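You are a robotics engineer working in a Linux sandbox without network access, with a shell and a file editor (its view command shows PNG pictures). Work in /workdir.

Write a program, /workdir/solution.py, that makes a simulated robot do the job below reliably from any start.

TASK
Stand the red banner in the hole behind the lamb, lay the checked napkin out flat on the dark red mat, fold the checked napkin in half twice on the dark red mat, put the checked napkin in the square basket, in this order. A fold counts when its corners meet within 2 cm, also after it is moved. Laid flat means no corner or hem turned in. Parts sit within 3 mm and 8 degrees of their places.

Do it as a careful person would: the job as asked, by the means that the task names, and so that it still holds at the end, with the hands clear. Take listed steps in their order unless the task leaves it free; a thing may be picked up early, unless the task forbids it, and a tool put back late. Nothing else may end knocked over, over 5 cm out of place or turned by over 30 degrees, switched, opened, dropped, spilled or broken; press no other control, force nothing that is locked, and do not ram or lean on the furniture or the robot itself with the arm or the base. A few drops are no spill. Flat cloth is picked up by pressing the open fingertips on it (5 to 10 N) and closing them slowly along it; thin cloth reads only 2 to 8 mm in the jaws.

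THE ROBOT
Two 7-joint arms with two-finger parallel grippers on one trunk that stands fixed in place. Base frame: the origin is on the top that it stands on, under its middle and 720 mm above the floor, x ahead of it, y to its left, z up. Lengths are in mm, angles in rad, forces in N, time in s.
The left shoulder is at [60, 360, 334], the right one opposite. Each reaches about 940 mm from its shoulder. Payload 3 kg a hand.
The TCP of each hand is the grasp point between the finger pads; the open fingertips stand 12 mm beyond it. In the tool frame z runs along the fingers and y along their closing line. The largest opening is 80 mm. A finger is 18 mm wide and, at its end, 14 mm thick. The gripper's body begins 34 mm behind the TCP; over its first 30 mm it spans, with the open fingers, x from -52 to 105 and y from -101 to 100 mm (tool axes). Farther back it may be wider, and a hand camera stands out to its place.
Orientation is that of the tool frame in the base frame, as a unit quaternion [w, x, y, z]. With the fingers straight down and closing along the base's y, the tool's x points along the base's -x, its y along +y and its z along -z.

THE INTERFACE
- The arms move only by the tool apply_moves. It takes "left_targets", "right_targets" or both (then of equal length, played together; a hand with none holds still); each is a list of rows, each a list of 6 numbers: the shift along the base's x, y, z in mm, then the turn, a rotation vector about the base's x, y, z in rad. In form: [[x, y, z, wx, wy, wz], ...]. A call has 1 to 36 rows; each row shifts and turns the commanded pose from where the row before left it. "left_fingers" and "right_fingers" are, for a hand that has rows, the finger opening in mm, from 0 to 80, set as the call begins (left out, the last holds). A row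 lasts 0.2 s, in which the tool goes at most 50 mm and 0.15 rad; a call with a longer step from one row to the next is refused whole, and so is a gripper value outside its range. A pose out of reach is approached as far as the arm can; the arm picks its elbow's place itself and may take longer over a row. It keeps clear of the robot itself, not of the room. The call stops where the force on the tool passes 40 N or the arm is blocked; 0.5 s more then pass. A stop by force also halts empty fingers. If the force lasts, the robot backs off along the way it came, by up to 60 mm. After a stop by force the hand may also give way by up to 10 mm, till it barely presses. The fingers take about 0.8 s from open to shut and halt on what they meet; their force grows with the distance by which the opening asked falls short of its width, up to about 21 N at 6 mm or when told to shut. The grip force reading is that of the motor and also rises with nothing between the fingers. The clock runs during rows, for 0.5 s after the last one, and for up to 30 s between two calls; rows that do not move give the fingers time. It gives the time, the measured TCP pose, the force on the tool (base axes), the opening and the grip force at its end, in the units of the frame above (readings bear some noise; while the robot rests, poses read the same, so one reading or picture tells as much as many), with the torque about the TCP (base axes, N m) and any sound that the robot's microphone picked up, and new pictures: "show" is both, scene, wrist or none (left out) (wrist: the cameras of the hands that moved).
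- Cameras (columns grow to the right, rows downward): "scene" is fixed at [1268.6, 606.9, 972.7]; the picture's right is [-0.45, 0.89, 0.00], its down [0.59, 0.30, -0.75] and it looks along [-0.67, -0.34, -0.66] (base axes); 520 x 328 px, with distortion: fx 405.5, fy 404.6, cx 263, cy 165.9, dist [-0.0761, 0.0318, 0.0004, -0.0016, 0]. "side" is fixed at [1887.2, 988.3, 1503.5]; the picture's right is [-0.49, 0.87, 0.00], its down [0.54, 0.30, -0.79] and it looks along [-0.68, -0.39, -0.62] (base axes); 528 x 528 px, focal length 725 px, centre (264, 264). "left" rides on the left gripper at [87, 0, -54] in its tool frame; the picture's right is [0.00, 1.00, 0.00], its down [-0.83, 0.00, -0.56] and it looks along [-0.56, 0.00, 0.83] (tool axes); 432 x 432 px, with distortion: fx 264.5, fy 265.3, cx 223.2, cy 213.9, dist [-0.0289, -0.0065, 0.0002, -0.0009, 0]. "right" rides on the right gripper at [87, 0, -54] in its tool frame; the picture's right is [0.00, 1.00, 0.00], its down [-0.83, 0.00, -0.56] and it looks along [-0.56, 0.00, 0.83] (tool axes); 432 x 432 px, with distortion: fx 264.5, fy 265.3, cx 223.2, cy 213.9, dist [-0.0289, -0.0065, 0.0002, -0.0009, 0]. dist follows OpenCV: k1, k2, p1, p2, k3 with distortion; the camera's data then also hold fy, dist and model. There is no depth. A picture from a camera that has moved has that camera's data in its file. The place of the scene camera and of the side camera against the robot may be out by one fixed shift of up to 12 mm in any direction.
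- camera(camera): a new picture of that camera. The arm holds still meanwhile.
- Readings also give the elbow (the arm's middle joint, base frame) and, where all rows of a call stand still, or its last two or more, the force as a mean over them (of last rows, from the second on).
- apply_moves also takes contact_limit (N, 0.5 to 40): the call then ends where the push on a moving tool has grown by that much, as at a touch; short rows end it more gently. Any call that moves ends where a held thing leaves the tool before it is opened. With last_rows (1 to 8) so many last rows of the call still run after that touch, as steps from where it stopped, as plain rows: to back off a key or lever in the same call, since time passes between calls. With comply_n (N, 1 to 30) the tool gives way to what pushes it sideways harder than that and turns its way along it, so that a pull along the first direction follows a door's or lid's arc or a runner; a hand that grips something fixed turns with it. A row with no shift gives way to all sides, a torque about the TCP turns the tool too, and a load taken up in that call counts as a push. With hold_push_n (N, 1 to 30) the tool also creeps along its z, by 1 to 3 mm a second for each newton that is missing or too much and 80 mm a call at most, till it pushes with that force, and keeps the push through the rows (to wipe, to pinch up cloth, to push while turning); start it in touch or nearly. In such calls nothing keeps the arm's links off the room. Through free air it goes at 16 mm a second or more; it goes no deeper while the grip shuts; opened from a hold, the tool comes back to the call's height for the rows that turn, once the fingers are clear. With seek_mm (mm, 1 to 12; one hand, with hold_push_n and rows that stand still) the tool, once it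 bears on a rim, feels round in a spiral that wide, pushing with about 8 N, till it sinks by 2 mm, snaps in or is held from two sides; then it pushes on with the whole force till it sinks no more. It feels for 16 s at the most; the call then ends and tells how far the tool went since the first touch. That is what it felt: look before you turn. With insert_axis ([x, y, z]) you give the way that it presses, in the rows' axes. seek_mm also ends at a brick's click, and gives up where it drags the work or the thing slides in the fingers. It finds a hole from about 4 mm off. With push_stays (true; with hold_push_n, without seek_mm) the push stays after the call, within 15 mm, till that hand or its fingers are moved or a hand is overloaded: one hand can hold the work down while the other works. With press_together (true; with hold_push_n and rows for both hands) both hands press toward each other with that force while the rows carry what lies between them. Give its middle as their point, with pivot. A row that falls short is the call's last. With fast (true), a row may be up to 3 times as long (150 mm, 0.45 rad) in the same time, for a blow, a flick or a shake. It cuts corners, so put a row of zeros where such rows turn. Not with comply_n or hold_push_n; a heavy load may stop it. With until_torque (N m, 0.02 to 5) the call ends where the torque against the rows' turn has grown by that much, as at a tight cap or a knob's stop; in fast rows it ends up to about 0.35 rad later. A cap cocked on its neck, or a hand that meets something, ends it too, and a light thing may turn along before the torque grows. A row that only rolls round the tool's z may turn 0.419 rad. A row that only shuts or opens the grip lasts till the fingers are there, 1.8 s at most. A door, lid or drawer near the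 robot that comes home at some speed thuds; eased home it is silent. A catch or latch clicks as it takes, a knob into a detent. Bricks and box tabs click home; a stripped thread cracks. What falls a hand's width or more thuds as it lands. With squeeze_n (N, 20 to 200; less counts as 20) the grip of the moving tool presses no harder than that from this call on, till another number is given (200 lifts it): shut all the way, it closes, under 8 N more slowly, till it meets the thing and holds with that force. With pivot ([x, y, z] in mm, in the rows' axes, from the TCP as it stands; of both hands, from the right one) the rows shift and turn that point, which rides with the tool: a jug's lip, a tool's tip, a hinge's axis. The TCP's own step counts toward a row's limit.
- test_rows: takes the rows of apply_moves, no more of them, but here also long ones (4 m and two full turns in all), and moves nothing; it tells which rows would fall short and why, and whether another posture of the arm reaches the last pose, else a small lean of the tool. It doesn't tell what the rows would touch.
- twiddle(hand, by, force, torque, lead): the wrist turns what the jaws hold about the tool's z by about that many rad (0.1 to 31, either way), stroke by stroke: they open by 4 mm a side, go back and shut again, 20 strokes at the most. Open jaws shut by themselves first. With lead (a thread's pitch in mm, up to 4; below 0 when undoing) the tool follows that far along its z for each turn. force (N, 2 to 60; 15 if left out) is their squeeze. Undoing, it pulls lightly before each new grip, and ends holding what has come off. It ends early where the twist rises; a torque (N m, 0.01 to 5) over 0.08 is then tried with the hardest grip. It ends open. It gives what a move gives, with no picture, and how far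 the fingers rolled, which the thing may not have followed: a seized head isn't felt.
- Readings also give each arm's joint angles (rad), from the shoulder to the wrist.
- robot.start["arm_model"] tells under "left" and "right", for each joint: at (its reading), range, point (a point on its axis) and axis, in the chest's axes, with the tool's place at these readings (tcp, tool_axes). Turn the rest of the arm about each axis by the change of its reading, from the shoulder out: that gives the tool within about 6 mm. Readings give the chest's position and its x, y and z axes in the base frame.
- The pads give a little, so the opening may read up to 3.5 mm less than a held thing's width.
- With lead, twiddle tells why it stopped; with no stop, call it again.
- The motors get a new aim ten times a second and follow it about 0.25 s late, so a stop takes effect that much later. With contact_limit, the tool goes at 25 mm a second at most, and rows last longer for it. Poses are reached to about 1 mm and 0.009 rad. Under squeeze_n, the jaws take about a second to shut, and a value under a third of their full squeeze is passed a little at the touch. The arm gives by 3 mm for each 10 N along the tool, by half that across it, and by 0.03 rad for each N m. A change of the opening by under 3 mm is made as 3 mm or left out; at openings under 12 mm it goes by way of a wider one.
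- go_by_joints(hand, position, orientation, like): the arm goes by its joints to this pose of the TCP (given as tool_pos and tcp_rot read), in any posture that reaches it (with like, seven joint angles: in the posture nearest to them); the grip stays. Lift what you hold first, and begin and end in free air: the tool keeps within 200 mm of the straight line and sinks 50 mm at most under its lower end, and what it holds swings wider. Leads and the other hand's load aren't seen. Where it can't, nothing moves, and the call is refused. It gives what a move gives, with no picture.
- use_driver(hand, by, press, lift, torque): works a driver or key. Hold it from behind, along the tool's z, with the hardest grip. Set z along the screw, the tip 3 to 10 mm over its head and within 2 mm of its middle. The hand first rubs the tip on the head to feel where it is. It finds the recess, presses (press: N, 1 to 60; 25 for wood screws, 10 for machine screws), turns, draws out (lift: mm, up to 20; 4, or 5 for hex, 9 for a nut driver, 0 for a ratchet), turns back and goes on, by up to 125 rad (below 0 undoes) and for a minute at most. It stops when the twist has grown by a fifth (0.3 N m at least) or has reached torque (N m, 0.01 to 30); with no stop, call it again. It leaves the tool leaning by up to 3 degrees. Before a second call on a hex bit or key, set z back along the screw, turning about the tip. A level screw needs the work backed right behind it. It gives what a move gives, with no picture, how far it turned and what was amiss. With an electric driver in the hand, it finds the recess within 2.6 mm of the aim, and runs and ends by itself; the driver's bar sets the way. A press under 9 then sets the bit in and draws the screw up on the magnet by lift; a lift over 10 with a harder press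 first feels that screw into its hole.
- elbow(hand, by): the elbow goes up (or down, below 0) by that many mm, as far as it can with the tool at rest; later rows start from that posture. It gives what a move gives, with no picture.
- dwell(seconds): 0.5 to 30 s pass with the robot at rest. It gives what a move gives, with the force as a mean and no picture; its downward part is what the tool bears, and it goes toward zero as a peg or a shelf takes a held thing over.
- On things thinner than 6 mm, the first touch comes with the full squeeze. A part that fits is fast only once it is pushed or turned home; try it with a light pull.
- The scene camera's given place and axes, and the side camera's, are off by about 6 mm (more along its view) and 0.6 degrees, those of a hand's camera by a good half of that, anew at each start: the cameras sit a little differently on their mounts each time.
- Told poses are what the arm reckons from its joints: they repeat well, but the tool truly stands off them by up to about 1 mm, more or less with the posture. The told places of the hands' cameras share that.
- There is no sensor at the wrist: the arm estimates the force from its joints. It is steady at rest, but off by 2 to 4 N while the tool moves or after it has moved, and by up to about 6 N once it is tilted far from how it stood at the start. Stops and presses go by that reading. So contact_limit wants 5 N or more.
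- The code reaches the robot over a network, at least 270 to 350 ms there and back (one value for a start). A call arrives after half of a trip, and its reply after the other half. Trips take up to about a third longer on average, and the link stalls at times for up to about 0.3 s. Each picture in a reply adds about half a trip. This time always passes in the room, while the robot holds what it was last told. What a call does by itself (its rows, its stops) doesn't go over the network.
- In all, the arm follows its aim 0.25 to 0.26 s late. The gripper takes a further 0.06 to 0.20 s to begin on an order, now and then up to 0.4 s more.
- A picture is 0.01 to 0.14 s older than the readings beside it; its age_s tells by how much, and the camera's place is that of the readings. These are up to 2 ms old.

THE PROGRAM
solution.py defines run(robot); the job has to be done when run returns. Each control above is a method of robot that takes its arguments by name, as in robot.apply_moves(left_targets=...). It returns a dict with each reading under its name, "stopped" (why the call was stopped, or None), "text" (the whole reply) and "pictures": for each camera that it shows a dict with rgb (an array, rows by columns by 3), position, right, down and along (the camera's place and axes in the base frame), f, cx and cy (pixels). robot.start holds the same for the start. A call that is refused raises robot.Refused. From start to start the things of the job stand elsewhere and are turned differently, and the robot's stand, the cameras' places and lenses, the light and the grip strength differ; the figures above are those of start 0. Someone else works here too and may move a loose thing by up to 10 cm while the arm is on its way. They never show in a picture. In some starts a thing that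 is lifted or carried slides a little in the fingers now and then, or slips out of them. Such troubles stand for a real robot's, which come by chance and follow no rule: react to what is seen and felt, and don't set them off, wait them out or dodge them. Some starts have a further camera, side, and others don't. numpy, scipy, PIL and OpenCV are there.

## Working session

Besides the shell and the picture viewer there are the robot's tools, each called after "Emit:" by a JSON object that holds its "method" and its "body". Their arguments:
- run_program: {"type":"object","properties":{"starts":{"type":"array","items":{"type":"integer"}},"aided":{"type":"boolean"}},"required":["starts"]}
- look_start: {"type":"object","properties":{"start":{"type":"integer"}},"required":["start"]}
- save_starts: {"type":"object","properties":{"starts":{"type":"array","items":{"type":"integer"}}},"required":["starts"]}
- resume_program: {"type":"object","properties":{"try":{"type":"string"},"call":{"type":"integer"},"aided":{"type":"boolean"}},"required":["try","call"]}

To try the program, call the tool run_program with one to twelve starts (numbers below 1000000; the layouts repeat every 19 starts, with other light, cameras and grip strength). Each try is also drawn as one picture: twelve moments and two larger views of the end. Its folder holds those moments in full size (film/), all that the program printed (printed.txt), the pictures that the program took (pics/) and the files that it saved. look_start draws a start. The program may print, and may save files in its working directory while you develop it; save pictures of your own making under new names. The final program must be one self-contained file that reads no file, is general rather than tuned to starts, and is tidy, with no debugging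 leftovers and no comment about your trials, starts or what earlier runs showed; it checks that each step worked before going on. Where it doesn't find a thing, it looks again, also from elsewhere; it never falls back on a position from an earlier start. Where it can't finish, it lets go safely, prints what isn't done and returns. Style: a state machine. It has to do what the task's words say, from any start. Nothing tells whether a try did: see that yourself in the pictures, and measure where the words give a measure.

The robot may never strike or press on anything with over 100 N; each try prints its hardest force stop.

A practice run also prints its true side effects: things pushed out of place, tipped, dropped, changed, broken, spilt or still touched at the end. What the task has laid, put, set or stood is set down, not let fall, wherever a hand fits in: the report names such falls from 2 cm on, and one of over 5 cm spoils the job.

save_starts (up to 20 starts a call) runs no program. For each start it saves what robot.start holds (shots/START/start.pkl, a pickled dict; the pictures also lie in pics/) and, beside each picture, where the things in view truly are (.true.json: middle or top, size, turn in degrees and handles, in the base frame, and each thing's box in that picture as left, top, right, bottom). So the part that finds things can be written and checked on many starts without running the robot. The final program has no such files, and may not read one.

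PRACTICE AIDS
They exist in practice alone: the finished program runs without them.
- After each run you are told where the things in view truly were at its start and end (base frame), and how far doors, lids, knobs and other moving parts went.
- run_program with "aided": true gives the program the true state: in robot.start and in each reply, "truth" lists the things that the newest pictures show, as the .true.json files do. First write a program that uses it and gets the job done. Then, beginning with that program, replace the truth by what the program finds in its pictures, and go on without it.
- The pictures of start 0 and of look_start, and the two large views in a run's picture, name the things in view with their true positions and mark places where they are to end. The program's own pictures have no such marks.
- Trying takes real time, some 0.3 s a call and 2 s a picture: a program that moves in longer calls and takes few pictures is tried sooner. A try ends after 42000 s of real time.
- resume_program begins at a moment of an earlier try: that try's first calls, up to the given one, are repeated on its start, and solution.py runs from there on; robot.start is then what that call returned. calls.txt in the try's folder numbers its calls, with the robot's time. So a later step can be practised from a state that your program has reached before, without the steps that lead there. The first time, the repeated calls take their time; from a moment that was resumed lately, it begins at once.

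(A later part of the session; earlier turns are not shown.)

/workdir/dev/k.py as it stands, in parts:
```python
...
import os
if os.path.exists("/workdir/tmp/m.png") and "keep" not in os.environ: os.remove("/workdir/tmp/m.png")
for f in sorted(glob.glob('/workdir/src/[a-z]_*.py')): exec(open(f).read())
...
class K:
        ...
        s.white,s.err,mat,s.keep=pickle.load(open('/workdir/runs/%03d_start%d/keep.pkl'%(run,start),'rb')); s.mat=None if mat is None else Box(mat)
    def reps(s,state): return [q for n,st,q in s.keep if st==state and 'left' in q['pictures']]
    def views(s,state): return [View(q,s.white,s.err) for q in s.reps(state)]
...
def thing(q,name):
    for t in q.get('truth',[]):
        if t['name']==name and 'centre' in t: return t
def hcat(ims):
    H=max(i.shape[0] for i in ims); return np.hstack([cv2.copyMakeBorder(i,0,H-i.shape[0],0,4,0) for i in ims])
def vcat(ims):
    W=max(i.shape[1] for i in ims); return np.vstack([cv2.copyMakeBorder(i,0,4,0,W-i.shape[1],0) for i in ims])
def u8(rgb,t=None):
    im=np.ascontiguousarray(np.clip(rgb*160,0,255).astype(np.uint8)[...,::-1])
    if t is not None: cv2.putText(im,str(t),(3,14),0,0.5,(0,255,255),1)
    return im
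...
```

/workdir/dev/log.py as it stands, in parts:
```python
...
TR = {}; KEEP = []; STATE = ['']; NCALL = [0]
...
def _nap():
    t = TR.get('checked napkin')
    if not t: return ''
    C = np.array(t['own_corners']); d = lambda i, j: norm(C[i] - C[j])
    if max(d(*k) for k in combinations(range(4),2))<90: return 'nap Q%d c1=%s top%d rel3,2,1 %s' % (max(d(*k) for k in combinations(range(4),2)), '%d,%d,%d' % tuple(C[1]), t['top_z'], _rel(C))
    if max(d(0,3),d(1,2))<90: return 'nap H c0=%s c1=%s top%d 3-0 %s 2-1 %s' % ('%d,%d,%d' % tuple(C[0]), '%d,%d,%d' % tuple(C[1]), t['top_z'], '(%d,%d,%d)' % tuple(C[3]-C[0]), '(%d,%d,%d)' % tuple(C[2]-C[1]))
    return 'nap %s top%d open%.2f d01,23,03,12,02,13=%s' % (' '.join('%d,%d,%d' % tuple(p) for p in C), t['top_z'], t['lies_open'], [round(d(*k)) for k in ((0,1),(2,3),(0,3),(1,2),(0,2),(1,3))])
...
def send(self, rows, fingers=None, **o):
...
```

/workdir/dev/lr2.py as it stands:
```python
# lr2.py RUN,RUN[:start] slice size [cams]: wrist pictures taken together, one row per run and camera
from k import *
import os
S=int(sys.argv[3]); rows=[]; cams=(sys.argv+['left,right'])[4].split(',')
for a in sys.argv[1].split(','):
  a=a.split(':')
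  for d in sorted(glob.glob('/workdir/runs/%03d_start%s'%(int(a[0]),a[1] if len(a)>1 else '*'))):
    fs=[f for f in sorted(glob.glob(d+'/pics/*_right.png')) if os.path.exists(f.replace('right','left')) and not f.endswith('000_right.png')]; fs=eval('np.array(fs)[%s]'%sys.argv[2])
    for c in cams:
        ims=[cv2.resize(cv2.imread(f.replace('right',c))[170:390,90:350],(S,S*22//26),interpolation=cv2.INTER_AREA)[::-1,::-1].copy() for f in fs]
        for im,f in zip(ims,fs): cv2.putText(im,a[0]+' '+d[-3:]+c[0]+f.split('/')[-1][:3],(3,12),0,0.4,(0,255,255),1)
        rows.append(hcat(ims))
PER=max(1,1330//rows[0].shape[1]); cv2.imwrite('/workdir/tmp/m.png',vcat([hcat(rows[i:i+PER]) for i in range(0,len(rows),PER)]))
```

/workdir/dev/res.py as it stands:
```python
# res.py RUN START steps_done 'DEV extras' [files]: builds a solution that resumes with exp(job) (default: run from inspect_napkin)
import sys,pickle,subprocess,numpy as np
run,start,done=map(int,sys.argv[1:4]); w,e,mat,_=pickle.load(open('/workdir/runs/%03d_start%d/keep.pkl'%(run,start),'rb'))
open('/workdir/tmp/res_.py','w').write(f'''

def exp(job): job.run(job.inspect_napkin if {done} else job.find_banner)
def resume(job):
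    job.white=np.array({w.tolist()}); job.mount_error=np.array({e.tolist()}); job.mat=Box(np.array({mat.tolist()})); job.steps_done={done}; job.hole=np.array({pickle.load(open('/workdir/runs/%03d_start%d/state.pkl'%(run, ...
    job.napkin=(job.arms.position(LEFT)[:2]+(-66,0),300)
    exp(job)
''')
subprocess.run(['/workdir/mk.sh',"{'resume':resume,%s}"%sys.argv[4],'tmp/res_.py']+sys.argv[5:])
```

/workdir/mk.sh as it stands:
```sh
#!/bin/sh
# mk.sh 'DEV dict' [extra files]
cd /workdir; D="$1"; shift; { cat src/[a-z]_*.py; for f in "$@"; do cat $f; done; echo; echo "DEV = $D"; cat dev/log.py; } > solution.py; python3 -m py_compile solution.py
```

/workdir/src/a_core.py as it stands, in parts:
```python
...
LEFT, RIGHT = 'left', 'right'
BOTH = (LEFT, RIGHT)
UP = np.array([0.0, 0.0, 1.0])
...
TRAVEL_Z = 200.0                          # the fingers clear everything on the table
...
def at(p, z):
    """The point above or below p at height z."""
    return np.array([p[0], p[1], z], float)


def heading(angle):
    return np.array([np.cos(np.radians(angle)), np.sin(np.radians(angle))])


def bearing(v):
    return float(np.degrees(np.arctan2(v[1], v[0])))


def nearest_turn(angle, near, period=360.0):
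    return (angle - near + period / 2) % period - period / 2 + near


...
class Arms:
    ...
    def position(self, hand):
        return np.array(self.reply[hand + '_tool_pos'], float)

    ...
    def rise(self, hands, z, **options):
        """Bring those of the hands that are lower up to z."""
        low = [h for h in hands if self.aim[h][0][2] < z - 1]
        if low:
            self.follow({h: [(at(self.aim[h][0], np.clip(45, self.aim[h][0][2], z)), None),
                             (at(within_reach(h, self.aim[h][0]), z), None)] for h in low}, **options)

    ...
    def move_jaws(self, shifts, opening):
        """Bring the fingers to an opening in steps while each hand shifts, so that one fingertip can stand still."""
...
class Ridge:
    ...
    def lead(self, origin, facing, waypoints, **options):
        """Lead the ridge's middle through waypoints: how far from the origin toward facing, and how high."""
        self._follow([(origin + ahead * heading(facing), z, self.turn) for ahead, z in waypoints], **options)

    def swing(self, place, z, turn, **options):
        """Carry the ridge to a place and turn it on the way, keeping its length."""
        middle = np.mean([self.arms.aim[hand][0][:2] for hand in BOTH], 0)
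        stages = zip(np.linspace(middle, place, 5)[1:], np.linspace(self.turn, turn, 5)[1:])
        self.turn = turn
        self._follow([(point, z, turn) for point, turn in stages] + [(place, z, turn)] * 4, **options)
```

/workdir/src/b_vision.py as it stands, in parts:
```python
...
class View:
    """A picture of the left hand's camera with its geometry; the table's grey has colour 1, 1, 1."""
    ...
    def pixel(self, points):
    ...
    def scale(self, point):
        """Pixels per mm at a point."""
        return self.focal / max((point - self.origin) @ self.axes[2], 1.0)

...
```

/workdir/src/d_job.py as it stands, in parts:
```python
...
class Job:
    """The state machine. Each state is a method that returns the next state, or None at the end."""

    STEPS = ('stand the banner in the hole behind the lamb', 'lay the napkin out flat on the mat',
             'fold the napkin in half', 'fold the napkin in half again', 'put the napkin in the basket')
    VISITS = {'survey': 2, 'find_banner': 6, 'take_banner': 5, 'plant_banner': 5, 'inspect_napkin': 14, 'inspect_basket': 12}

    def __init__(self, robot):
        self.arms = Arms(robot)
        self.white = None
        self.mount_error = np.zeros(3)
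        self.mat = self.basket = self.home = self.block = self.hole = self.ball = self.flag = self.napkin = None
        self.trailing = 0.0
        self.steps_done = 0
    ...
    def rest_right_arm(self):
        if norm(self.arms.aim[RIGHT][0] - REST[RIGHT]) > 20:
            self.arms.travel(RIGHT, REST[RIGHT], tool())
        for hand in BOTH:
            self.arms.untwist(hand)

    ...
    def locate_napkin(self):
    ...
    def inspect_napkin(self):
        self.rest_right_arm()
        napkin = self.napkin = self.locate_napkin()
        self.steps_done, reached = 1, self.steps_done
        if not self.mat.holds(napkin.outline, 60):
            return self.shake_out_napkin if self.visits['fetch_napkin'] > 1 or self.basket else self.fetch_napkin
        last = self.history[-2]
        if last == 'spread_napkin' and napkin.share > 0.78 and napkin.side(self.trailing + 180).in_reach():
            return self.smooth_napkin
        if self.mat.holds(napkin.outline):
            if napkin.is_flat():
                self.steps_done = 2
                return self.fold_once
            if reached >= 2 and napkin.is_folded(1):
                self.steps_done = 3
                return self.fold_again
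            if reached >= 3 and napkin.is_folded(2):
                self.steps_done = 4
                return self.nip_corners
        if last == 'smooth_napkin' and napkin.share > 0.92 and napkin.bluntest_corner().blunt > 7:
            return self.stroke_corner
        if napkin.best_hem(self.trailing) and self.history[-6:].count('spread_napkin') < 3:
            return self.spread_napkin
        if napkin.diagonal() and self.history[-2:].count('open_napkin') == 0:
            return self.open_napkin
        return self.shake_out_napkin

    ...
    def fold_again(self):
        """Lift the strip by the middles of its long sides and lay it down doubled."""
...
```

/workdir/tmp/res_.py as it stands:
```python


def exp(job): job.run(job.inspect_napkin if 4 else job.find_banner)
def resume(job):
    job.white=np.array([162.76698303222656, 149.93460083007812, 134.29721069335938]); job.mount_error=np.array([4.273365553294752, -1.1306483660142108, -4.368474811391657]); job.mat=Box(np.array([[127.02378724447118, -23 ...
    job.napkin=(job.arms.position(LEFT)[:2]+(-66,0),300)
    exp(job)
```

```bash
cd /workdir/dev; cat k.py; cat > cz.py <<'EOF'
# cz.py RUN:starts corner states: zoom on a true corner in each stored picture
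from k import *
a=sys.argv[1].split(':'); run=int(a[0]); ci=int(sys.argv[2]); rows=[]
for s in map(int,a[1].split(',')):
    k=K(run,s); ims=[]; last=None
    for n,st,q in k.keep:
        t=thing(q,'checked napkin')
        if not t or st not in ('inspect_napkin','nip_corners') or LEFT not in q['pictures']: continue
        v=View(q,k.white,k.err); c=np.array(t['own_corners'][ci]); p=v.pixel(c); r=int(40*v.scale(c))
        if not (20<p[0]<412 and 20<p[1]<412) or v.scale(c)<0.6: continue
        M=np.array([[80/r,0,80-80/r*p[0]],[0,80/r,80-80/r*p[1]]]); im=cv2.warpAffine(u8(v.rgb),M,(160,160),flags=cv2.INTER_CUBIC)
        cv2.circle(im,(80,80),2,(0,255,0),-1); cv2.putText(im,'%d #%d z%d'%(s,n,c[2]),(3,12),0,0.4,(0,255,255),1); ims.append(im)
    rows.append(hcat(ims[:8]))
cv2.imwrite('/workdir/tmp/m.png',vcat(rows))
EOF
python3 cz.py 130:228,229 1; cp ../tmp/m.png ../tmp/m1.png; python3 cz.py 112:212,213 1; python3 -c "
from k import *
cv2.imwrite('/workdir/tmp/m.png',vcat([cv2.imread('/workdir/tmp/m1.png'),cv2.imread('/workdir/tmp/m.png')]))"
```

```text
import pickle,glob,sys
import os
if os.path.exists("/workdir/tmp/m.png") and "keep" not in os.environ: os.remove("/workdir/tmp/m.png")
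for f in sorted(glob.glob('/workdir/src/[a-z]_*.py')): exec(open(f).read())
np.set_printoptions(precision=1,suppress=True,linewidth=200)
class K:
    def __init__(s,run,start):
        s.white,s.err,mat,s.keep=pickle.load(open('/workdir/runs/%03d_start%d/keep.pkl'%(run,start),'rb')); s.mat=None if mat is None else Box(mat)
    def reps(s,state): return [q for n,st,q in s.keep if st==state and 'left' in q['pictures']]
    def views(s,state): return [View(q,s.white,s.err) for q in s.reps(state)]
    def call(s,c): return [View(q,s.white,s.err) for n,st,q in s.keep if n==c][0]
def starts(run): return sorted(int(f.split('start')[1].split('/')[0]) for f in glob.glob('/workdir/runs/%03d_*/keep.pkl'%run))
def thing(q,name):
    for t in q.get('truth',[]):
        if t['name']==name and 'centre' in t: return t
def hcat(ims):
    H=max(i.shape[0] for i in ims); return np.hstack([cv2.copyMakeBorder(i,0,H-i.shape[0],0,4,0) for i in ims])
def vcat(ims):
    W=max(i.shape[1] for i in ims); return np.vstack([cv2.copyMakeBorder(i,0,4,0,W-i.shape[1],0) for i in ims])
def u8(rgb,t=None):
    im=np.ascontiguousarray(np.clip(rgb*160,0,255).astype(np.uint8)[...,::-1])
    if t is not None: cv2.putText(im,str(t),(3,14),0,0.5,(0,255,255),1)
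    return im
def sheet(ims,cols,k=1,out='/workdir/tmp/m.png'):
    im=vcat([hcat(ims[i:i+cols]) for i in range(0,len(ims),cols)]); cv2.imwrite(out,cv2.resize(im,None,fx=k,fy=k,interpolation=cv2.INTER_AREA if k<1 else cv2.INTER_CUBIC))[ WARN:0@0.221] global loadsave.cpp:275 findDecoder imread_('/workdir/tmp/m.png'): can't open/read file: check file path/integrity
Traceback (most recent call last):
  File "<string>", line 3, in <module>
    cv2.imwrite('/workdir/tmp/m.png',vcat([cv2.imread('/workdir/tmp/m1.png'),cv2.imread('/workdir/tmp/m.png')]))
                                     ~~~~^^^^^^^^^^^^^^^^^^^^^^^^^^^^^^^^^^^^^^^^^^^^^^^^^^^^^^^^^^^^^^^^^^^^^^
  File "/workdir/dev/k.py", line 19, in vcat
    W=max(i.shape[1] for i in ims); return np.vstack([cv2.copyMakeBorder(i,0,4,0,W-i.shape[1],0) for i in ims])
  File "/workdir/dev/k.py", line 19, in <genexpr>
    W=max(i.shape[1] for i in ims); return np.vstack([cv2.copyMakeBorder(i,0,4,0,W-i.shape[1],0) for i in ims])
          ^^^^^^^
AttributeError: 'NoneType' object has no attribute 'shape'
```

View /workdir/tmp/m.png

```text
The path /workdir/tmp/m.png does not exist. Please provide a valid path.
```

```bash
cd /workdir/dev; python3 cz.py 112:212,213 1; keep=1 python3 -c "
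from k import *
cv2.imwrite('/workdir/tmp/m.png',vcat([cv2.imread('/workdir/tmp/m1.png'),cv2.imread('/workdir/tmp/m.png')]))"
```

```text
(no output)
```

View /workdir/tmp/m.png

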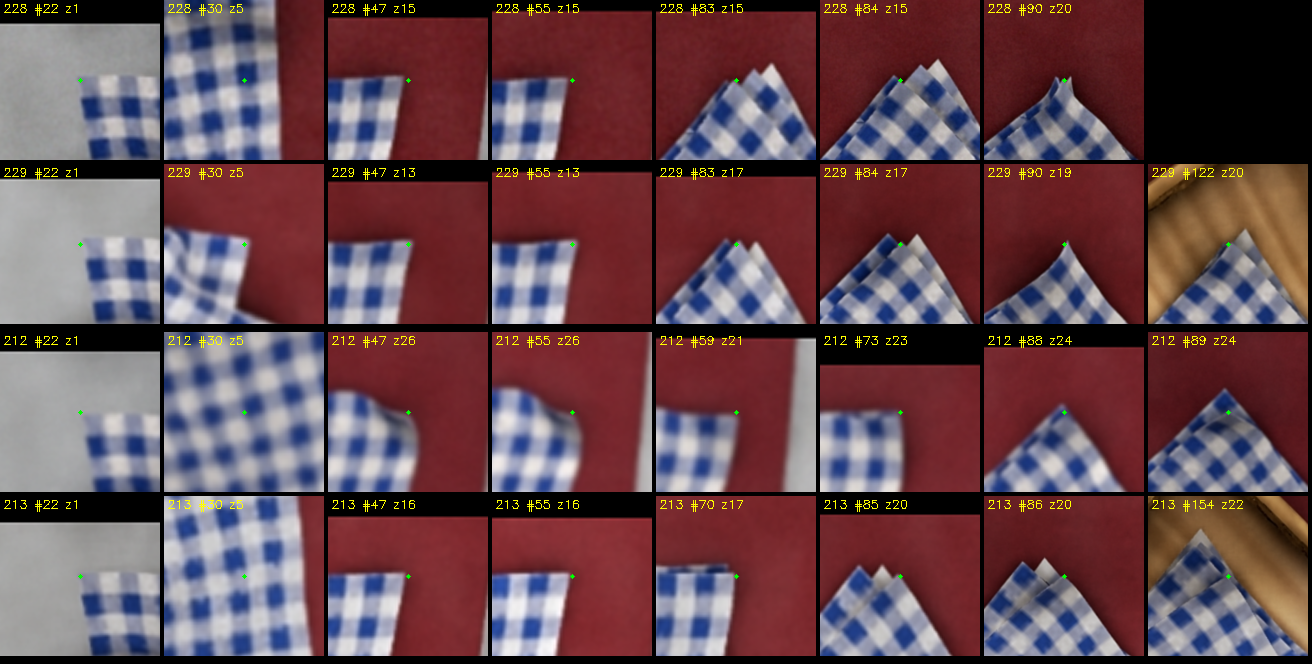

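```bash
cd /workdir/dev; python3 lr2.py 130:228,130:226,130:222 2:8 215 left
```

```text
(no output)
```

View /workdir/tmp/m.png

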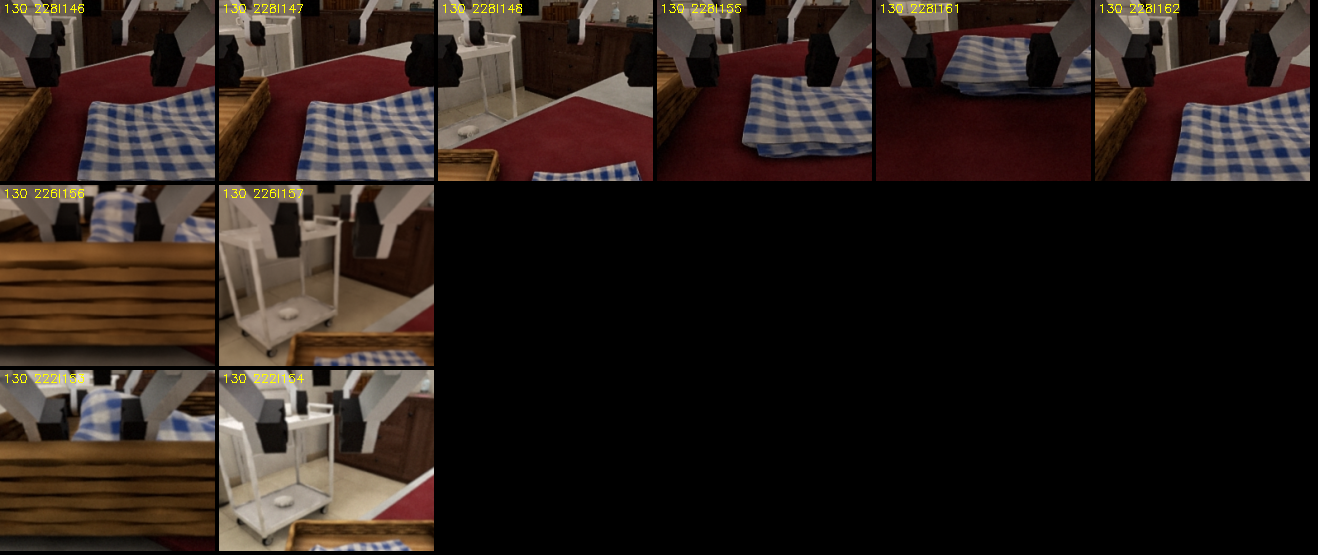

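```bash
cd /workdir; ls dev/x*.py | tr '\n' ' '; echo; for r in 113 114 115 116 117 118 124 125 126 127 128 129; do for d in runs/${r}_*; do echo "-- ${d#runs/}"; cut -c1-150 $d/printed.txt | head -7; done; done; grep -n "def grip_crease" -A22 tmp/src_114/d_job.py | head -40; grep -n "def draw_into_basket" -A16 tmp/src_114/d_job.py
```

```text
dev/x.py dev/x1.py dev/x10.py dev/x11.py dev/x12.py dev/x13.py dev/x14.py dev/x15.py dev/x16.py dev/x17.py dev/x18.py dev/x19.py dev/x2.py dev/x20.py dev/x21.py dev/x22.py dev/x23.py dev/x24.py dev/x25.py dev/x26.py dev/x27.py dev/x28.py dev/x29.py dev/x3.py dev/x30.py dev/x31.py dev/x32.py dev/x33.py dev/x34.py dev/x35.py dev/x36.py dev/x37.py dev/x38.py dev/x39.py dev/x4.py dev/x40.py dev/x41.py dev/x42.py dev/x5.py dev/x6.py dev/x7.py dev/x8.py dev/x9.py 
-- 113_start214
start Q32  (-8,-21,1)(-10,-6,15)(6,7,10) c0 from corner [ 10. -47.] 10.0 [ 1. -3.  3.]
-10 Q31  (-10,-21,1)(-11,-6,15)(6,4,12) c0 from corner [11. -1.] 10.0 [-1. -2.  4.]
0 Q24  (-8,-16,2)(-8,-1,20)(8,1,10) c0 from corner [7. 2.] 10.0 [1. 2. 4.]
10 Q23  (-6,-15,4)(-6,1,21)(7,0,7) c0 from corner [6. 2.] 10.0 [1. 2. 3.]
20 Q20  (-5,-13,3)(-5,1,18)(8,0,5) c0 from corner [4. 2.] 12.0 [2. 1. 5.]
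free Q21  (-4,-14,5)(-5,1,20)(5,1,7) c0 from corner [4. 2.] 10.0 [-0. -2.  2.]
s0=0.24/21 t=429 real 80
-- 114_start213
start Q29  (4,-6,1)(3,-8,3)(25,-11,12) c0 from corner [ 30. -25.] 10.0 [ 1. -3. -2.]
-10 Q25  (0,-4,1)(-1,-9,10)(21,-8,13) c0 from corner [ 4. -5.] 10.0 [ 1. -3.  3.]
0 Q23  (0,-3,1)(0,-7,16)(16,-3,17) c0 from corner [ 4. -4.] 10.0 [ 2. -2.  2.]
10 Q32  (-1,-4,0)(6,-17,27)(17,-3,23) c0 from corner [ 5. -5.] 14.0 [ 3. -3.  1.]
20 Q38  (-4,-4,2)(-6,-22,31)(11,-3,31) c0 from corner [ 8. -4.] 10.0 [ 3. -1.  2.]
free Q34  (-1,-5,0)(-4,-12,30)(13,-1,32) c0 from corner [ 4. -2.] 10.0 [-1. -3.  1.]
s25=0.24/35 t=507 real 86
-- 115_start214
nap Q17 c1=356,-124,14 top23 rel3,2,1 (-5,-13,1)(-16,-1,2)(-6,-1,9)
t=296 real 13
-- 116_start211
nap Q18 c1=348,-125,6 top31 rel3,2,1 (-6,-11,0)(-15,6,0)(-10,6,1)
t=278 real 12
-- 117_start214
start Q17 c1=356,-124,14 top23  (-5,-13,1)(-16,-1,2)(-6,-1,9) [154. 160.]
edge at 20 g2.2,2.2 {} Q17 c1=397,-88,13 top23  (-3,-14,1)(-8,2,2)(-1,2,8) [156. 160.]
edge at 16 g2.2,2.6 {} Q18 c1=440,-45,14 top23  (-4,-13,1)(-7,3,1)(0,3,9) [157. 160.]
edge at 17 g1.8,2.6 {'b': 18, 'o': 50} Q13 c1=491,-10,13 top23  (2,-13,1)(-2,-2,2)(5,-2,8) [154. 155.]
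t=398 real 217
-- 118_start211
start Q18 c1=348,-125,6 top31  (-6,-11,0)(-15,6,0)(-10,6,1) [160. 151.]
edge at 16 g1.9,0.0 {} Q19 c1=376,-56,6 top19  (1,-7,1)(3,11,1)(7,11,1) [163. 162.]
edge at -2 g1.9,0.0 {} Q19 c1=417,-4,6 top19  (1,-7,1)(6,11,1)(8,11,1) [164. 162.]
edge at -4 g1.9,0.0 {'b': 18, 'o': 50} Q19 c1=460,34,6 top19  (1,-9,1)(3,10,1)(6,10,1) [163. 161.]
t=375 real 172
-- 124_start221
nap Q22 c1=352,-126,8 top36 rel3,2,1 (-8,-12,0)(-15,-16,3)(-9,-13,3)
t=306 real 19
-- 125_start218
nap Q28 c1=355,-92,10 top36 rel3,2,1 (-7,-17,0)(-9,-26,6)(-5,-19,5)
t=298 real 17
-- 126_start221
start Q22 c1=352,-126,8 top36  (-8,-12,0)(-15,-16,3)(-9,-13,3) [159. 161.]
{} g1.9= g3.3= Ul Q15 c1=400,-92,7 top31  (0,-10,1)(-2,-15,2)(1,-12,2) [165. 154.]
{} g1.5= g3.0= Ul Q17 c1=452,-61,7 top27  (1,-10,1)(1,-17,2)(3,-16,2) [168. 150.]
t=396 real 259
-- 127_start218
start Q28 c1=355,-92,10 top36  (-7,-17,0)(-9,-26,6)(-5,-19,5) [159. 171.]
{} g2.2= g2.9= Ul Q31 c1=414,-61,10 top34  (-1,-16,0)(-2,-30,6)(1,-24,5) [177. 155.]
{} g3.2= g2.5= Ul Ur Q36 c1=466,-35,9 top35  (1,-16,0)(4,-36,4)(4,-32,4) [180. 153.]
t=388 real 239
-- 128_start221
start Q22 c1=352,-126,8 top36  (-8,-12,0)(-15,-16,3)(-9,-13,3) [159. 161.]
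{'dr': 24} g1.9= g3.3= Ul Q17 c1=403,-100,7 top35  (-1,-11,1)(-3,-17,2)(-2,-16,2) [169. 153.]
{'dr': 21, 'br': 2} g1.9= g3.3= Ul Q22 c1=451,-50,11 top30  (3,-10,1)(2,-22,5)(17,-10,6) [163. 156.]
the left hand holds no cloth
{'dr': 24, 'zr': 24, 'lift': 86} g0.0= Q22 c1=451,-50,11 top30  (3,-10,1)(2,-22,5)(17,-10,6) [164. 156.]
t=423 real 226
-- 129_start218
start Q28 c1=355,-92,10 top36  (-7,-17,0)(-9,-26,6)(-5,-19,5) [159. 171.]
{'dr': 24, 'zr': 24, 'lift': 86} g2.2= g3.6= Ul Q27 c1=419,-65,11 top24  (1,-15,1)(1,-27,6)(1,-21,6) [173. 154.]
{'dr': 28} g3.6= g6.5= Ul Ur Q27 c1=475,-30,11 top29  (4,-14,1)(8,-26,6)(6,-21,6) [173. 155.]
{'dr': 21, 'br': 2} g2.2= g3.6= Q27 c1=503,17,11 top35  (4,-14,1)(8,-26,5)(5,-22,6) [166. 153.]
t=432 real 356
528:    def grip_crease(self):
529-        """Pin the layers near each end of the crease with one fingertip, and stand the crease up with the other."""
530-        arms, facing, opening = self.arms, self.napkin.box.facing(RUNWAY), PAR('ro', 36)
531-        root = self.napkin.side(RUNWAY).middle_grip(PAR('rb', 25) + 2 * self.visits['draw_into_basket'] - 2)[0]
532-        ridge = Ridge(arms, 122, facing - 90, -23)
533-        self.press({hand: (root + opening / 2 * heading(facing) - 62 * heading(yaw), tool(yaw, ridge.pitch, roll))
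534-                    for hand, yaw, roll in ((LEFT, facing - 90, -PAR('rr',2)), (RIGHT, facing + 90, PAR('rr',2)))}, opening, MAT_TOP + 1.5 * CLOTH, PAR('rd', 2))
535-        PAR('F%d,%d=' % tuple(arms.force(h)[2] for h in BOTH), 0)
536-        arms.move_jaws({hand: at(-PAR('rs', 0.5) * opening * heading(facing), 0) for hand in BOTH}, 0)
537-        ridge.lead(root, facing, [(0, 34)], step=6); PAR('g%.1f,%.1f=' % tuple(map(arms.opening, BOTH)), 0)
538-        self.check_holding(BOTH)
539-        return ridge, root, facing
540-
541-    def draw_into_basket(self):
542-        """Held by both ends of its crease the napkin keeps its shape; draw it in over the rim that way."""
543-        arms, basket = self.arms, self.basket
544-        ridge, root, facing = self.grip_crease()
545-        rim = (basket.centre - root) @ heading(facing) - BASKET_SIDE / 2
546-        end = rim + BASKET_SIDE - BASKET_WALL - PAR('end',56)
547-        ridge.lead(root, facing, [(rim - 30, 58), (rim + 40, 58), (rim + 100, 36), (end - 10, 29), (end, 27)], step=[10] * 4 + [4])
548-        arms.move_jaws({hand: at(10 * heading(facing), 0) for hand in BOTH}, 28)
549-        arms.rise(BOTH, TRAVEL_Z, step=25)
550-        self.napkin = (basket.centre, BASKET_SIDE)
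541:    def draw_into_basket(self):
542-        """Held by both ends of its crease the napkin keeps its shape; draw it in over the rim that way."""
543-        arms, basket = self.arms, self.basket
544-        ridge, root, facing = self.grip_crease()
545-        rim = (basket.centre - root) @ heading(facing) - BASKET_SIDE / 2
546-        end = rim + BASKET_SIDE - BASKET_WALL - PAR('end',56)
547-        ridge.lead(root, facing, [(rim - 30, 58), (rim + 40, 58), (rim + 100, 36), (end - 10, 29), (end, 27)], step=[10] * 4 + [4])
548-        arms.move_jaws({hand: at(10 * heading(facing), 0) for hand in BOTH}, 28)
549-        arms.rise(BOTH, TRAVEL_Z, step=25)
550-        self.napkin = (basket.centre, BASKET_SIDE)
551-        return self.inspect_basket
552-
553-    def return_basket(self):
554-        centre, home = self.basket.centre, self.home
555-        self.carry_basket([(centre + (0, 90), RUNWAY - 90), (np.array([centre[0], home.centre[1]]), home.yaw),
556-                                        (home.centre, home.yaw)])
557-        self.napkin = (home.centre, BASKET_SIDE)
```

```bash
cd /workdir; for d in runs/10[7-9]_* runs/11[01]_* runs/119_* runs/12[0-2]_*; do echo "-- ${d#runs/}"; grep -h "^DEV" $d/solution.py 2>/dev/null | cut -c1-150; grep -E "nap Q" $d/log.txt | head -6 | cut -c10-100; done; ls runs/120_*
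```

```text
-- 107_start197
DEV = {'resume':resume,}
 Q16 c1=467,19,18 top26 rel3,2,1 (-6,-14,0) (-10,-6,2) (0,-6,13)
 Q30 c1=483,24,16 top31 rel3,2,1 (-3,-15,0) (-7,-7,1) (15,7,11)
 Q29 c1=511,19,18 top32 rel3,2,1 (-3,-15,0) (-7,-6,1) (11,7,13)
 Q28 c1=510,19,18 top32 rel3,2,1 (-3,-15,0) (-7,-6,1) (10,7,13)
 Q30 c1=525,15,18 top36 rel3,2,1 (0,-14,1) (0,-14,2) (22,3,13)
 Q28 c1=550,12,19 top31 rel3,2,1 (-1,-13,1) (0,-15,2) (19,2,14)
-- 108_start197
DEV = {'resume':resume,'stop':{'shake_out_napkin':1,'open_napkin':1,'spread_napkin':1},'pics':['draw_into_basket']}
 Q20 c1=322,-97,18 top23 rel3,2,1 (6,-12,1) (4,-17,2) (9,-13,13)
 Q16 c1=320,-94,22 top27 rel3,2,1 (3,-6,-8) (2,-6,-7) (5,-6,8)
 Q13 c1=320,-91,21 top33 rel3,2,1 (5,-8,-8) (1,-9,-6) (2,-7,5)
 Q19 c1=316,-93,27 top33 rel3,2,1 (5,-5,-10) (2,-4,-10) (0,-9,8)
 Q18 c1=314,-95,26 top33 rel3,2,1 (6,-4,-11) (1,-4,-11) (-1,-9,5)
 Q19 c1=314,-95,27 top33 rel3,2,1 (6,-4,-11) (1,-4,-11) (-1,-9,6)
-- 109_start197
DEV = {'resume':resume,'stop':{'shake_out_napkin':1,'open_napkin':1,'spread_napkin':1,'inspect_napkin':2},'pics':['draw_into_basket']}
 Q20 c1=322,-97,18 top23 rel3,2,1 (6,-12,1) (4,-17,2) (9,-13,13)
 Q24 c1=320,-86,32 top32 rel3,2,1 (3,-5,-5) (-1,-2,-1) (6,0,19)
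 Q23 c1=320,-87,31 top31 rel3,2,1 (3,-6,-5) (-1,-3,-1) (6,-1,18)
 Q18 c1=319,-87,26 top30 rel3,2,1 (3,-6,-4) (0,-3,-2) (5,-1,14)
 Q20 c1=318,-85,26 top30 rel3,2,1 (3,-6,-4) (0,-4,-2) (5,2,15)
 Q20 c1=316,-87,25 top31 rel3,2,1 (3,-6,-4) (0,-5,-2) (5,2,15)
-- 110_start197
DEV = {'resume':resume,'V':[{'rd':2.5,'rr':1},{'rd':2.5,'rr':1,'ro':40,'rb':33},{},{'rd':2.5,'rr':1,'rs':0.7}]}
 Q20 c1=322,-97,18 top23 rel3,2,1 (-4,-13,1)(-9,-15,2)(-3,-16,13)
 Q27 c1=361,-63,20 top29 rel3,2,1 (2,-13,1)(2,-23,2)(20,-11,15)
 Q38 c1=392,-10,19 top28 rel3,2,1 (17,-4,1)(16,-15,2)(35,-3,14)
 Q49 c1=423,40,19 top31 rel3,2,1 (15,-5,1)(25,-11,2)(47,4,14)
 Q47 c1=460,67,17 top31 rel3,2,1 (19,-5,1)(28,-14,2)(46,1,12)
-- 111_start197
DEV = {'resume':resume,'pics':['x'],'V':[{'rd':2,'rr':2,'ro':40,'rb':24,'d':18}]*2}
 Q20 c1=322,-97,18 top23 rel3,2,1 (-4,-13,1)(-9,-15,2)(-3,-16,13)
 Q20 c1=306,-106,19 top26 rel3,2,1 (-4,-13,1)(-9,-15,1)(-4,-15,14)
 Q18 c1=331,-80,14 top25 rel3,2,1 (0,-11,1)(-2,-16,2)(-1,-16,9)
-- 119_start211
DEV = {'resume':resume,'pics':['x'],'on':2,'len':124}
 Q21 c1=355,-134,9 top32 rel3,2,1 (-5,-9,0)(-11,-18,2)(-6,-14,4)
-- 120_start211
DEV = {'resume':resume,'pics':['x'],'on':2,'len':140}
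 Q23 c1=339,-116,6 top24 rel3,2,1 (-7,-14,0)(-13,8,1)(-11,8,1)
-- 121_start211
DEV = {'resume':resume,'pics':['fold_again'],'on':2,'len':140}
-- 122_start211
DEV = {'resume':resume,'pics':['fold_again'],'on':-5,'len':146}
calls.txt
film
film.png
keep.pkl
log.txt
pics
printed.txt
solution.py
state.pkl
```

```bash
cd /workdir; cat > dev/x43.py <<'EOF'

def peek(self, tag):
    arms = self.arms; o = arms.reply
    arms.send({LEFT: [np.zeros(6)]}, show='scene')
    C = np.array(TR['checked napkin']['own_corners']); a = bearing(arms.position(LEFT) - arms.position(RIGHT)) - 90
    M = np.array([at(heading(a), 0), at(heading(a + 90), 0), UP]); m = (arms.position(LEFT) + arms.position(RIGHT)) / 2
    print(tag, 'c0 (%d,%d,%d)' % tuple(M @ (C[0] - m)), ''.join('(%d,%d,%d)' % tuple(np.round(M @ (C[i] - C[0]))) for i in (3, 2, 1)), 'w%.1f,%.1f' % tuple(map(arms.opening, BOTH)))
def lay(self, ridge, start, facing, drop=150.0):
    self.arms.rise(BOTH, drop + 20, step=18); peek(self, 'up')
    ridge.swing(start, drop + 20, nearest_turn(facing + 90, -45, 180), step=20); peek(self, 'swung')
    descent = drop * np.array([(0.07, 1.03), (0.47, 0.88), (0.8, 0.67), (1.1, 0.39)])
    for w in [*descent, (drop + 65, 24), (235, 80), (270, 80), (290, 24)][1:]:
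        ridge.lead(start, facing, [w], step=14); peek(self, '%d,%d' % tuple(w))
    self.arms.move_jaws({h: at(10 * heading(facing), 0) for h in BOTH}, 28)
    self.arms.rise(BOTH, TRAVEL_Z, step=25); peek(self, 'free')
def exp(self):
    Job.lay_doubled = lay
    self.rest_right_arm(); self.napkin = self.locate_napkin(); self.fold_again()
EOF
python3 dev/res.py 130 228 3 "'on':0" dev/x43.py
```

```text
(no output)
```

Emit:
{"method": "resume_program", "body": {"try": "130_start228", "call": 69, "aided": true}}

```text
start 228: the program ran to its end; ended at 283 s after 31 calls; force stops 0; side effects: none; picture: runs/131_start228/film.png
truly, at the start (base frame, mm): plaster lamb middle [226.0, 230.0, 40.0], turned 152.0 degrees; easter banner middle [435.0, 214.0, 73.0], turned -84.0 degrees; checked napkin middle [599.0, 322.0, 11.0], its own corners [[504.0, 440.0, 1.0], [507.0, 224.0, 1.0], [690.0, 192.0, 1.0], [683.0, 427.0, 1.0]], 48% lying open; dark red mat top [447.0, -151.0, 4.0], turned -90.0 degrees; square basket top [361.0, 413.0, 5.0], turned -90.0 degrees; square basket middle [361.0, 413.0, 15.0], turned -90.0 degrees; white egg middle [546.0, 742.0, 71.0], turned 0.0 degrees; dye bowl middle [290.0, 750.0, 80.0], turned 0.0 degrees; white egg middle [494.0, 794.0, 71.0], turned 0.0 degrees; banner block middle [432.0, 241.0, 12.0], turned -84.0 degrees; boiled egg tray middle [520.0, 820.0, 50.0], turned 90.0 degrees; dark red mat middle [447.0, -151.0, 2.0], turned -90.0 degrees; white egg middle [546.0, 846.0, 71.0], turned 0.0 degrees
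truly, at the end (base frame, mm): plaster lamb middle [226.0, 231.0, 40.0], turned 152.0 degrees; easter banner middle [288.0, 194.0, 71.0], turned -36.0 degrees; checked napkin middle [497.0, -78.0, 10.0], its own corners [[396.0, -62.0, 5.0], [399.0, -82.0, 13.0], [399.0, -82.0, 5.0], [395.0, -72.0, 5.0]], 28% lying open; dark red mat top [447.0, -151.0, 4.0], turned -90.0 degrees; square basket top [361.0, 413.0, 5.0], turned -90.0 degrees; dark red mat middle [447.0, -151.0, 2.0], turned -90.0 degrees; banner block middle [431.0, 241.0, 12.0], turned -84.0 degrees
up c0 (4,69,-148) (-1,0,0)(-13,-16,-2)(-23,-14,6) w2.6,1.9
swung c0 (7,68,-148) (-1,1,0)(-14,-15,-2)(-24,-13,6) w2.2,1.9
70,132 c0 (-25,70,-128) (-6,-1,0)(-22,-15,0)(-33,-13,2) w2.2,1.9
120,100 c0 (-73,69,-96) (-11,0,0)(-13,-9,1)(-16,-4,4) w2.2,1.9
165,58 c0 (-110,69,-54) (-8,-1,0)(-10,-10,0)(-11,-5,8) w2.2,1.9
215,24 c0 (-127,73,-20) (-5,-5,0)(-7,-14,1)(-6,-13,8) w2.6,1.9
235,80 c0 (-96,80,-75) (-6,-5,0)(-11,-13,0)(-9,-13,9) w2.2,1.9
270,80 c0 (-97,79,-75) (-7,-4,0)(-11,-12,0)(-9,-12,9) w2.2,1.9
290,24 c0 (-116,81,-21) (-8,-6,0)(-11,-15,0)(-11,-17,8) w2.6,1.9
free c0 (-126,79,-195) (-8,-6,0)(-12,-16,0)(-12,-16,8) w28.5,27.8
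fold t=282 real 164
```

```bash
cd /workdir; cat > dev/x44.py <<'EOF'

def lay(self, ridge, start, facing, drop=150.0):
    start, facing = np.array([620., -60]), 180
    self.arms.rise(BOTH, drop + 20, step=18)
    ridge.swing(start, drop + 20, -90, step=20); peek(self, 'swung')
    descent = drop * np.array([(0.07, 1.03), (0.47, 0.88), (0.8, 0.67), (1.1, 0.39)])
    for ws in [descent[:3], descent[3:], [(drop + 45, 30)], [(drop + 65, 24), (drop + 75, 22)]]:
        ridge.lead(start, facing, ws, step=14); peek(self, '%d,%d' % tuple(ws[-1]))
    self.arms.move_jaws({h: at(10 * heading(facing), 0) for h in BOTH}, 28)
    self.arms.rise(BOTH, TRAVEL_Z, step=25); peek(self, 'free'); print(TR['checked napkin']['top_z'])
EOF
python3 dev/res.py 130 228 3 "'on':0" dev/x43.py dev/x44.py
```

```text
(no output)
```

Emit:
{"method": "resume_program", "body": {"try": "130_start228", "call": 69, "aided": true}}

```text
start 228: the program ran to its end; ended at 271 s after 24 calls; force stops 0; side effects: none; picture: runs/132_start228/film.png
truly, at the start (base frame, mm): plaster lamb middle [226.0, 230.0, 40.0], turned 152.0 degrees; easter banner middle [435.0, 214.0, 73.0], turned -84.0 degrees; checked napkin middle [599.0, 322.0, 11.0], its own corners [[504.0, 440.0, 1.0], [507.0, 224.0, 1.0], [690.0, 192.0, 1.0], [683.0, 427.0, 1.0]], 48% lying open; dark red mat top [447.0, -151.0, 4.0], turned -90.0 degrees; square basket top [361.0, 413.0, 5.0], turned -90.0 degrees; square basket middle [361.0, 413.0, 15.0], turned -90.0 degrees; white egg middle [546.0, 742.0, 71.0], turned 0.0 degrees; dye bowl middle [290.0, 750.0, 80.0], turned 0.0 degrees; white egg middle [494.0, 794.0, 71.0], turned 0.0 degrees; banner block middle [432.0, 241.0, 12.0], turned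 -84.0 degrees; boiled egg tray middle [520.0, 820.0, 50.0], turned 90.0 degrees; dark red mat middle [447.0, -151.0, 2.0], turned -90.0 degrees; white egg middle [546.0, 846.0, 71.0], turned 0.0 degrees
truly, at the end (base frame, mm): plaster lamb middle [226.0, 231.0, 40.0], turned 152.0 degrees; easter banner middle [288.0, 194.0, 71.0], turned -36.0 degrees; checked napkin middle [454.0, -66.0, 10.0], its own corners [[528.0, 8.0, 6.0], [511.0, 9.0, 5.0], [524.0, -1.0, 5.0], [527.0, 8.0, 5.0]], 25% lying open; dark red mat top [447.0, -151.0, 4.0], turned -90.0 degrees; square basket top [361.0, 413.0, 5.0], turned -90.0 degrees; dark red mat middle [447.0, -151.0, 2.0], turned -90.0 degrees; banner block middle [431.0, 241.0, 12.0], turned -84.0 degrees
swung c0 (3,68,-147) (-1,1,-1)(-11,-14,-3)(-25,-14,5) w2.6,1.9
120,100 c0 (90,74,-96) (-3,1,0)(-12,-25,0)(-35,-21,0) w2.6,1.9
165,58 c0 (124,72,-54) (-3,1,0)(-11,-26,0)(-27,-17,0) w2.6,1.9
195,30 c0 (134,67,-25) (-2,1,0)(-6,-21,0)(-16,-10,0) w2.6,1.9
225,22 c0 (134,67,-18) (-2,0,0)(-6,-9,0)(-19,1,0) w2.6,1.9
free c0 (142,68,-194) (-1,0,-1)(-4,-9,-1)(-17,1,-1) w28.5,27.8
40.0
fold t=271 real 120
```

```bash
cd /workdir; grep -H "== fold_again" runs/130_start22[2367]/log.txt runs/130_start229/log.txt; python3 dev/res.py 123 218 3 "'on':0" dev/x43.py dev/x44.py
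```

```text
runs/130_start222/log.txt:== fold_again after call 70
runs/130_start223/log.txt:== fold_again after call 69
runs/130_start226/log.txt:== fold_again after call 70
runs/130_start227/log.txt:== fold_again after call 69
runs/130_start229/log.txt:== fold_again after call 69
```

Emit:
{"method": "resume_program", "body": {"try": "123_start218", "call": 69, "aided": true}}

```text
start 218: the program ran to its end; ended at 275 s after 23 calls; force stops 0; side effects: none; picture: runs/133_start218/film.png
truly, at the start (base frame, mm): plaster lamb middle [278.0, 445.0, 40.0], turned 171.0 degrees; easter banner middle [438.0, 410.0, 73.0], turned -93.0 degrees; checked napkin middle [599.0, 522.0, 11.0], its own corners [[504.0, 640.0, 1.0], [507.0, 424.0, 1.0], [690.0, 392.0, 1.0], [683.0, 627.0, 1.0]], 48% lying open; dark red mat top [394.0, 48.0, 4.0], turned -92.0 degrees; square basket top [361.0, 613.0, 5.0], turned -90.0 degrees; dark red mat middle [394.0, 48.0, 2.0], turned -92.0 degrees; banner block middle [439.0, 437.0, 12.0], turned -93.0 degrees; square basket middle [361.0, 613.0, 15.0], turned -90.0 degrees
truly, at the end (base frame, mm): plaster lamb middle [278.0, 445.0, 40.0], turned 171.0 degrees; easter banner middle [348.0, 448.0, 71.0], turned 20.0 degrees; checked napkin middle [457.0, -67.0, 8.0], its own corners [[528.0, 14.0, 6.0], [510.0, 12.0, 5.0], [526.0, 2.0, 5.0], [527.0, 11.0, 5.0]], 27% lying open; dark red mat top [394.0, 48.0, 4.0], turned -92.0 degrees; square basket top [361.0, 613.0, 5.0], turned -90.0 degrees; dark red mat middle [394.0, 48.0, 2.0], turned -92.0 degrees; small t-shirt middle [369.0, -384.0, 52.0], its own corners (two of the hem, then the upper outer ends) [[479.0, -359.0, 55.0],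 [476.0, -434.0, 49.0], [397.0, -451.0, 51.0], [400.0, -321.0, 52.0]], the middle of its top edge [480.0, -382.0, 51.0], 29% lying open; folded t-shirt middle [376.0, -382.0, 31.0], turned -89.0 degrees; folded t-shirt middle [387.0, -389.0, 10.0], turned -91.0 degrees
swung c0 (6,72,-148) (0,-6,1)(-17,-19,0)(-27,-14,5) w2.5,2.2
120,100 c0 (91,78,-96) (-4,-7,0)(-6,-31,0)(-19,-21,0) w2.5,2.2
165,58 c0 (121,77,-54) (-2,-6,0)(-1,-30,0)(-12,-19,0) w2.5,2.2
195,30 c0 (130,75,-26) (-2,-6,0)(-1,-21,0)(-13,-12,0) w2.5,2.2
225,22 c0 (133,72,-16) (-2,-2,-1)(-3,-11,-1)(-18,-1,-1) w2.5,2.2
free c0 (142,74,-193) (-1,-3,-1)(-2,-12,-1)(-18,-2,-1) w27.7,28.1
35.0
fold t=275 real 138
```

```bash
cd /workdir; for s in 216 217 219 220; do sed -n '/== fold_once/,/== fold_again/p' runs/123_start$s/log.txt | grep " nap " | head -1 | cut -c1-90; done; grep -n "def fold_once" -A22 runs/123_start216/solution.py | cut -c1-150; cd dev; python3 iv.py 123:216,217,219,221 250 3:6 2
```

```text
      nap 300,9,5 310,4,5 612,7,5 601,7,6 top17 open0.53 d01,23,03,12,02,13=[11, 11, 301, 
      nap 297,5,5 307,-1,5 609,4,6 600,5,7 top18 open0.52 d01,23,03,12,02,13=[12, 9, 303, 
      nap 300,14,5 310,10,5 611,12,5 603,13,6 top18 open0.52 d01,23,03,12,02,13=[11, 8, 30
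      nap 301,16,5 313,10,5 608,9,5 604,13,10 top18 open0.51 d01,23,03,12,02,13=[13, 8, 30
1179:    def fold_once(self):
1180-        """Lift the napkin by the middles of two opposite hems and lay it down doubled, its smoothed half on top."""
1181-        grips = [self.napkin.side(facing).middle_grip(12) for facing in (90, 270)]
1182-        if not PAR('rot', 1) or not within_press(grips):
1183-            grips = [self.napkin.side(facing).middle_grip(12) for facing in (0, 180)]
1184-        place = self.work_place()
1185-        self.lay_doubled(self.pinch_ridge(grips, 43), place + (0, 130), -90)
1186-        self.napkin, self.trailing = (place, 410), 90
1187-        return self.inspect_napkin
1188-
1189-    def fold_again(self):
1190-        """Lift the strip by the middles of its long sides and lay it down doubled."""
1191-        hems = self.napkin.side(90)
1192-        grip, _ = hems.middle_grip(PAR('il',4), PAR('ol',2))
1193-        opposite = grip + PAR('len',124) * left_of(hems.along) - PAR('on',1) * hems.along
1194-        ridge = self.pinch_ridge([(grip, hems.along), (opposite, hems.along)], 46)
1195-        start = self.mat.nearest(RUNWAY_START, -45)
1196-        self.lay_doubled(ridge, start, RUNWAY)
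1197-        self.napkin, self.trailing = (start + 160 * heading(RUNWAY), 220), RUNWAY + 135
1198-        return self.inspect_napkin
1199-
1200-    def look_at_tips(self, place, course):
1201-        """The tips that show from close by at the corner which points along course."""
```

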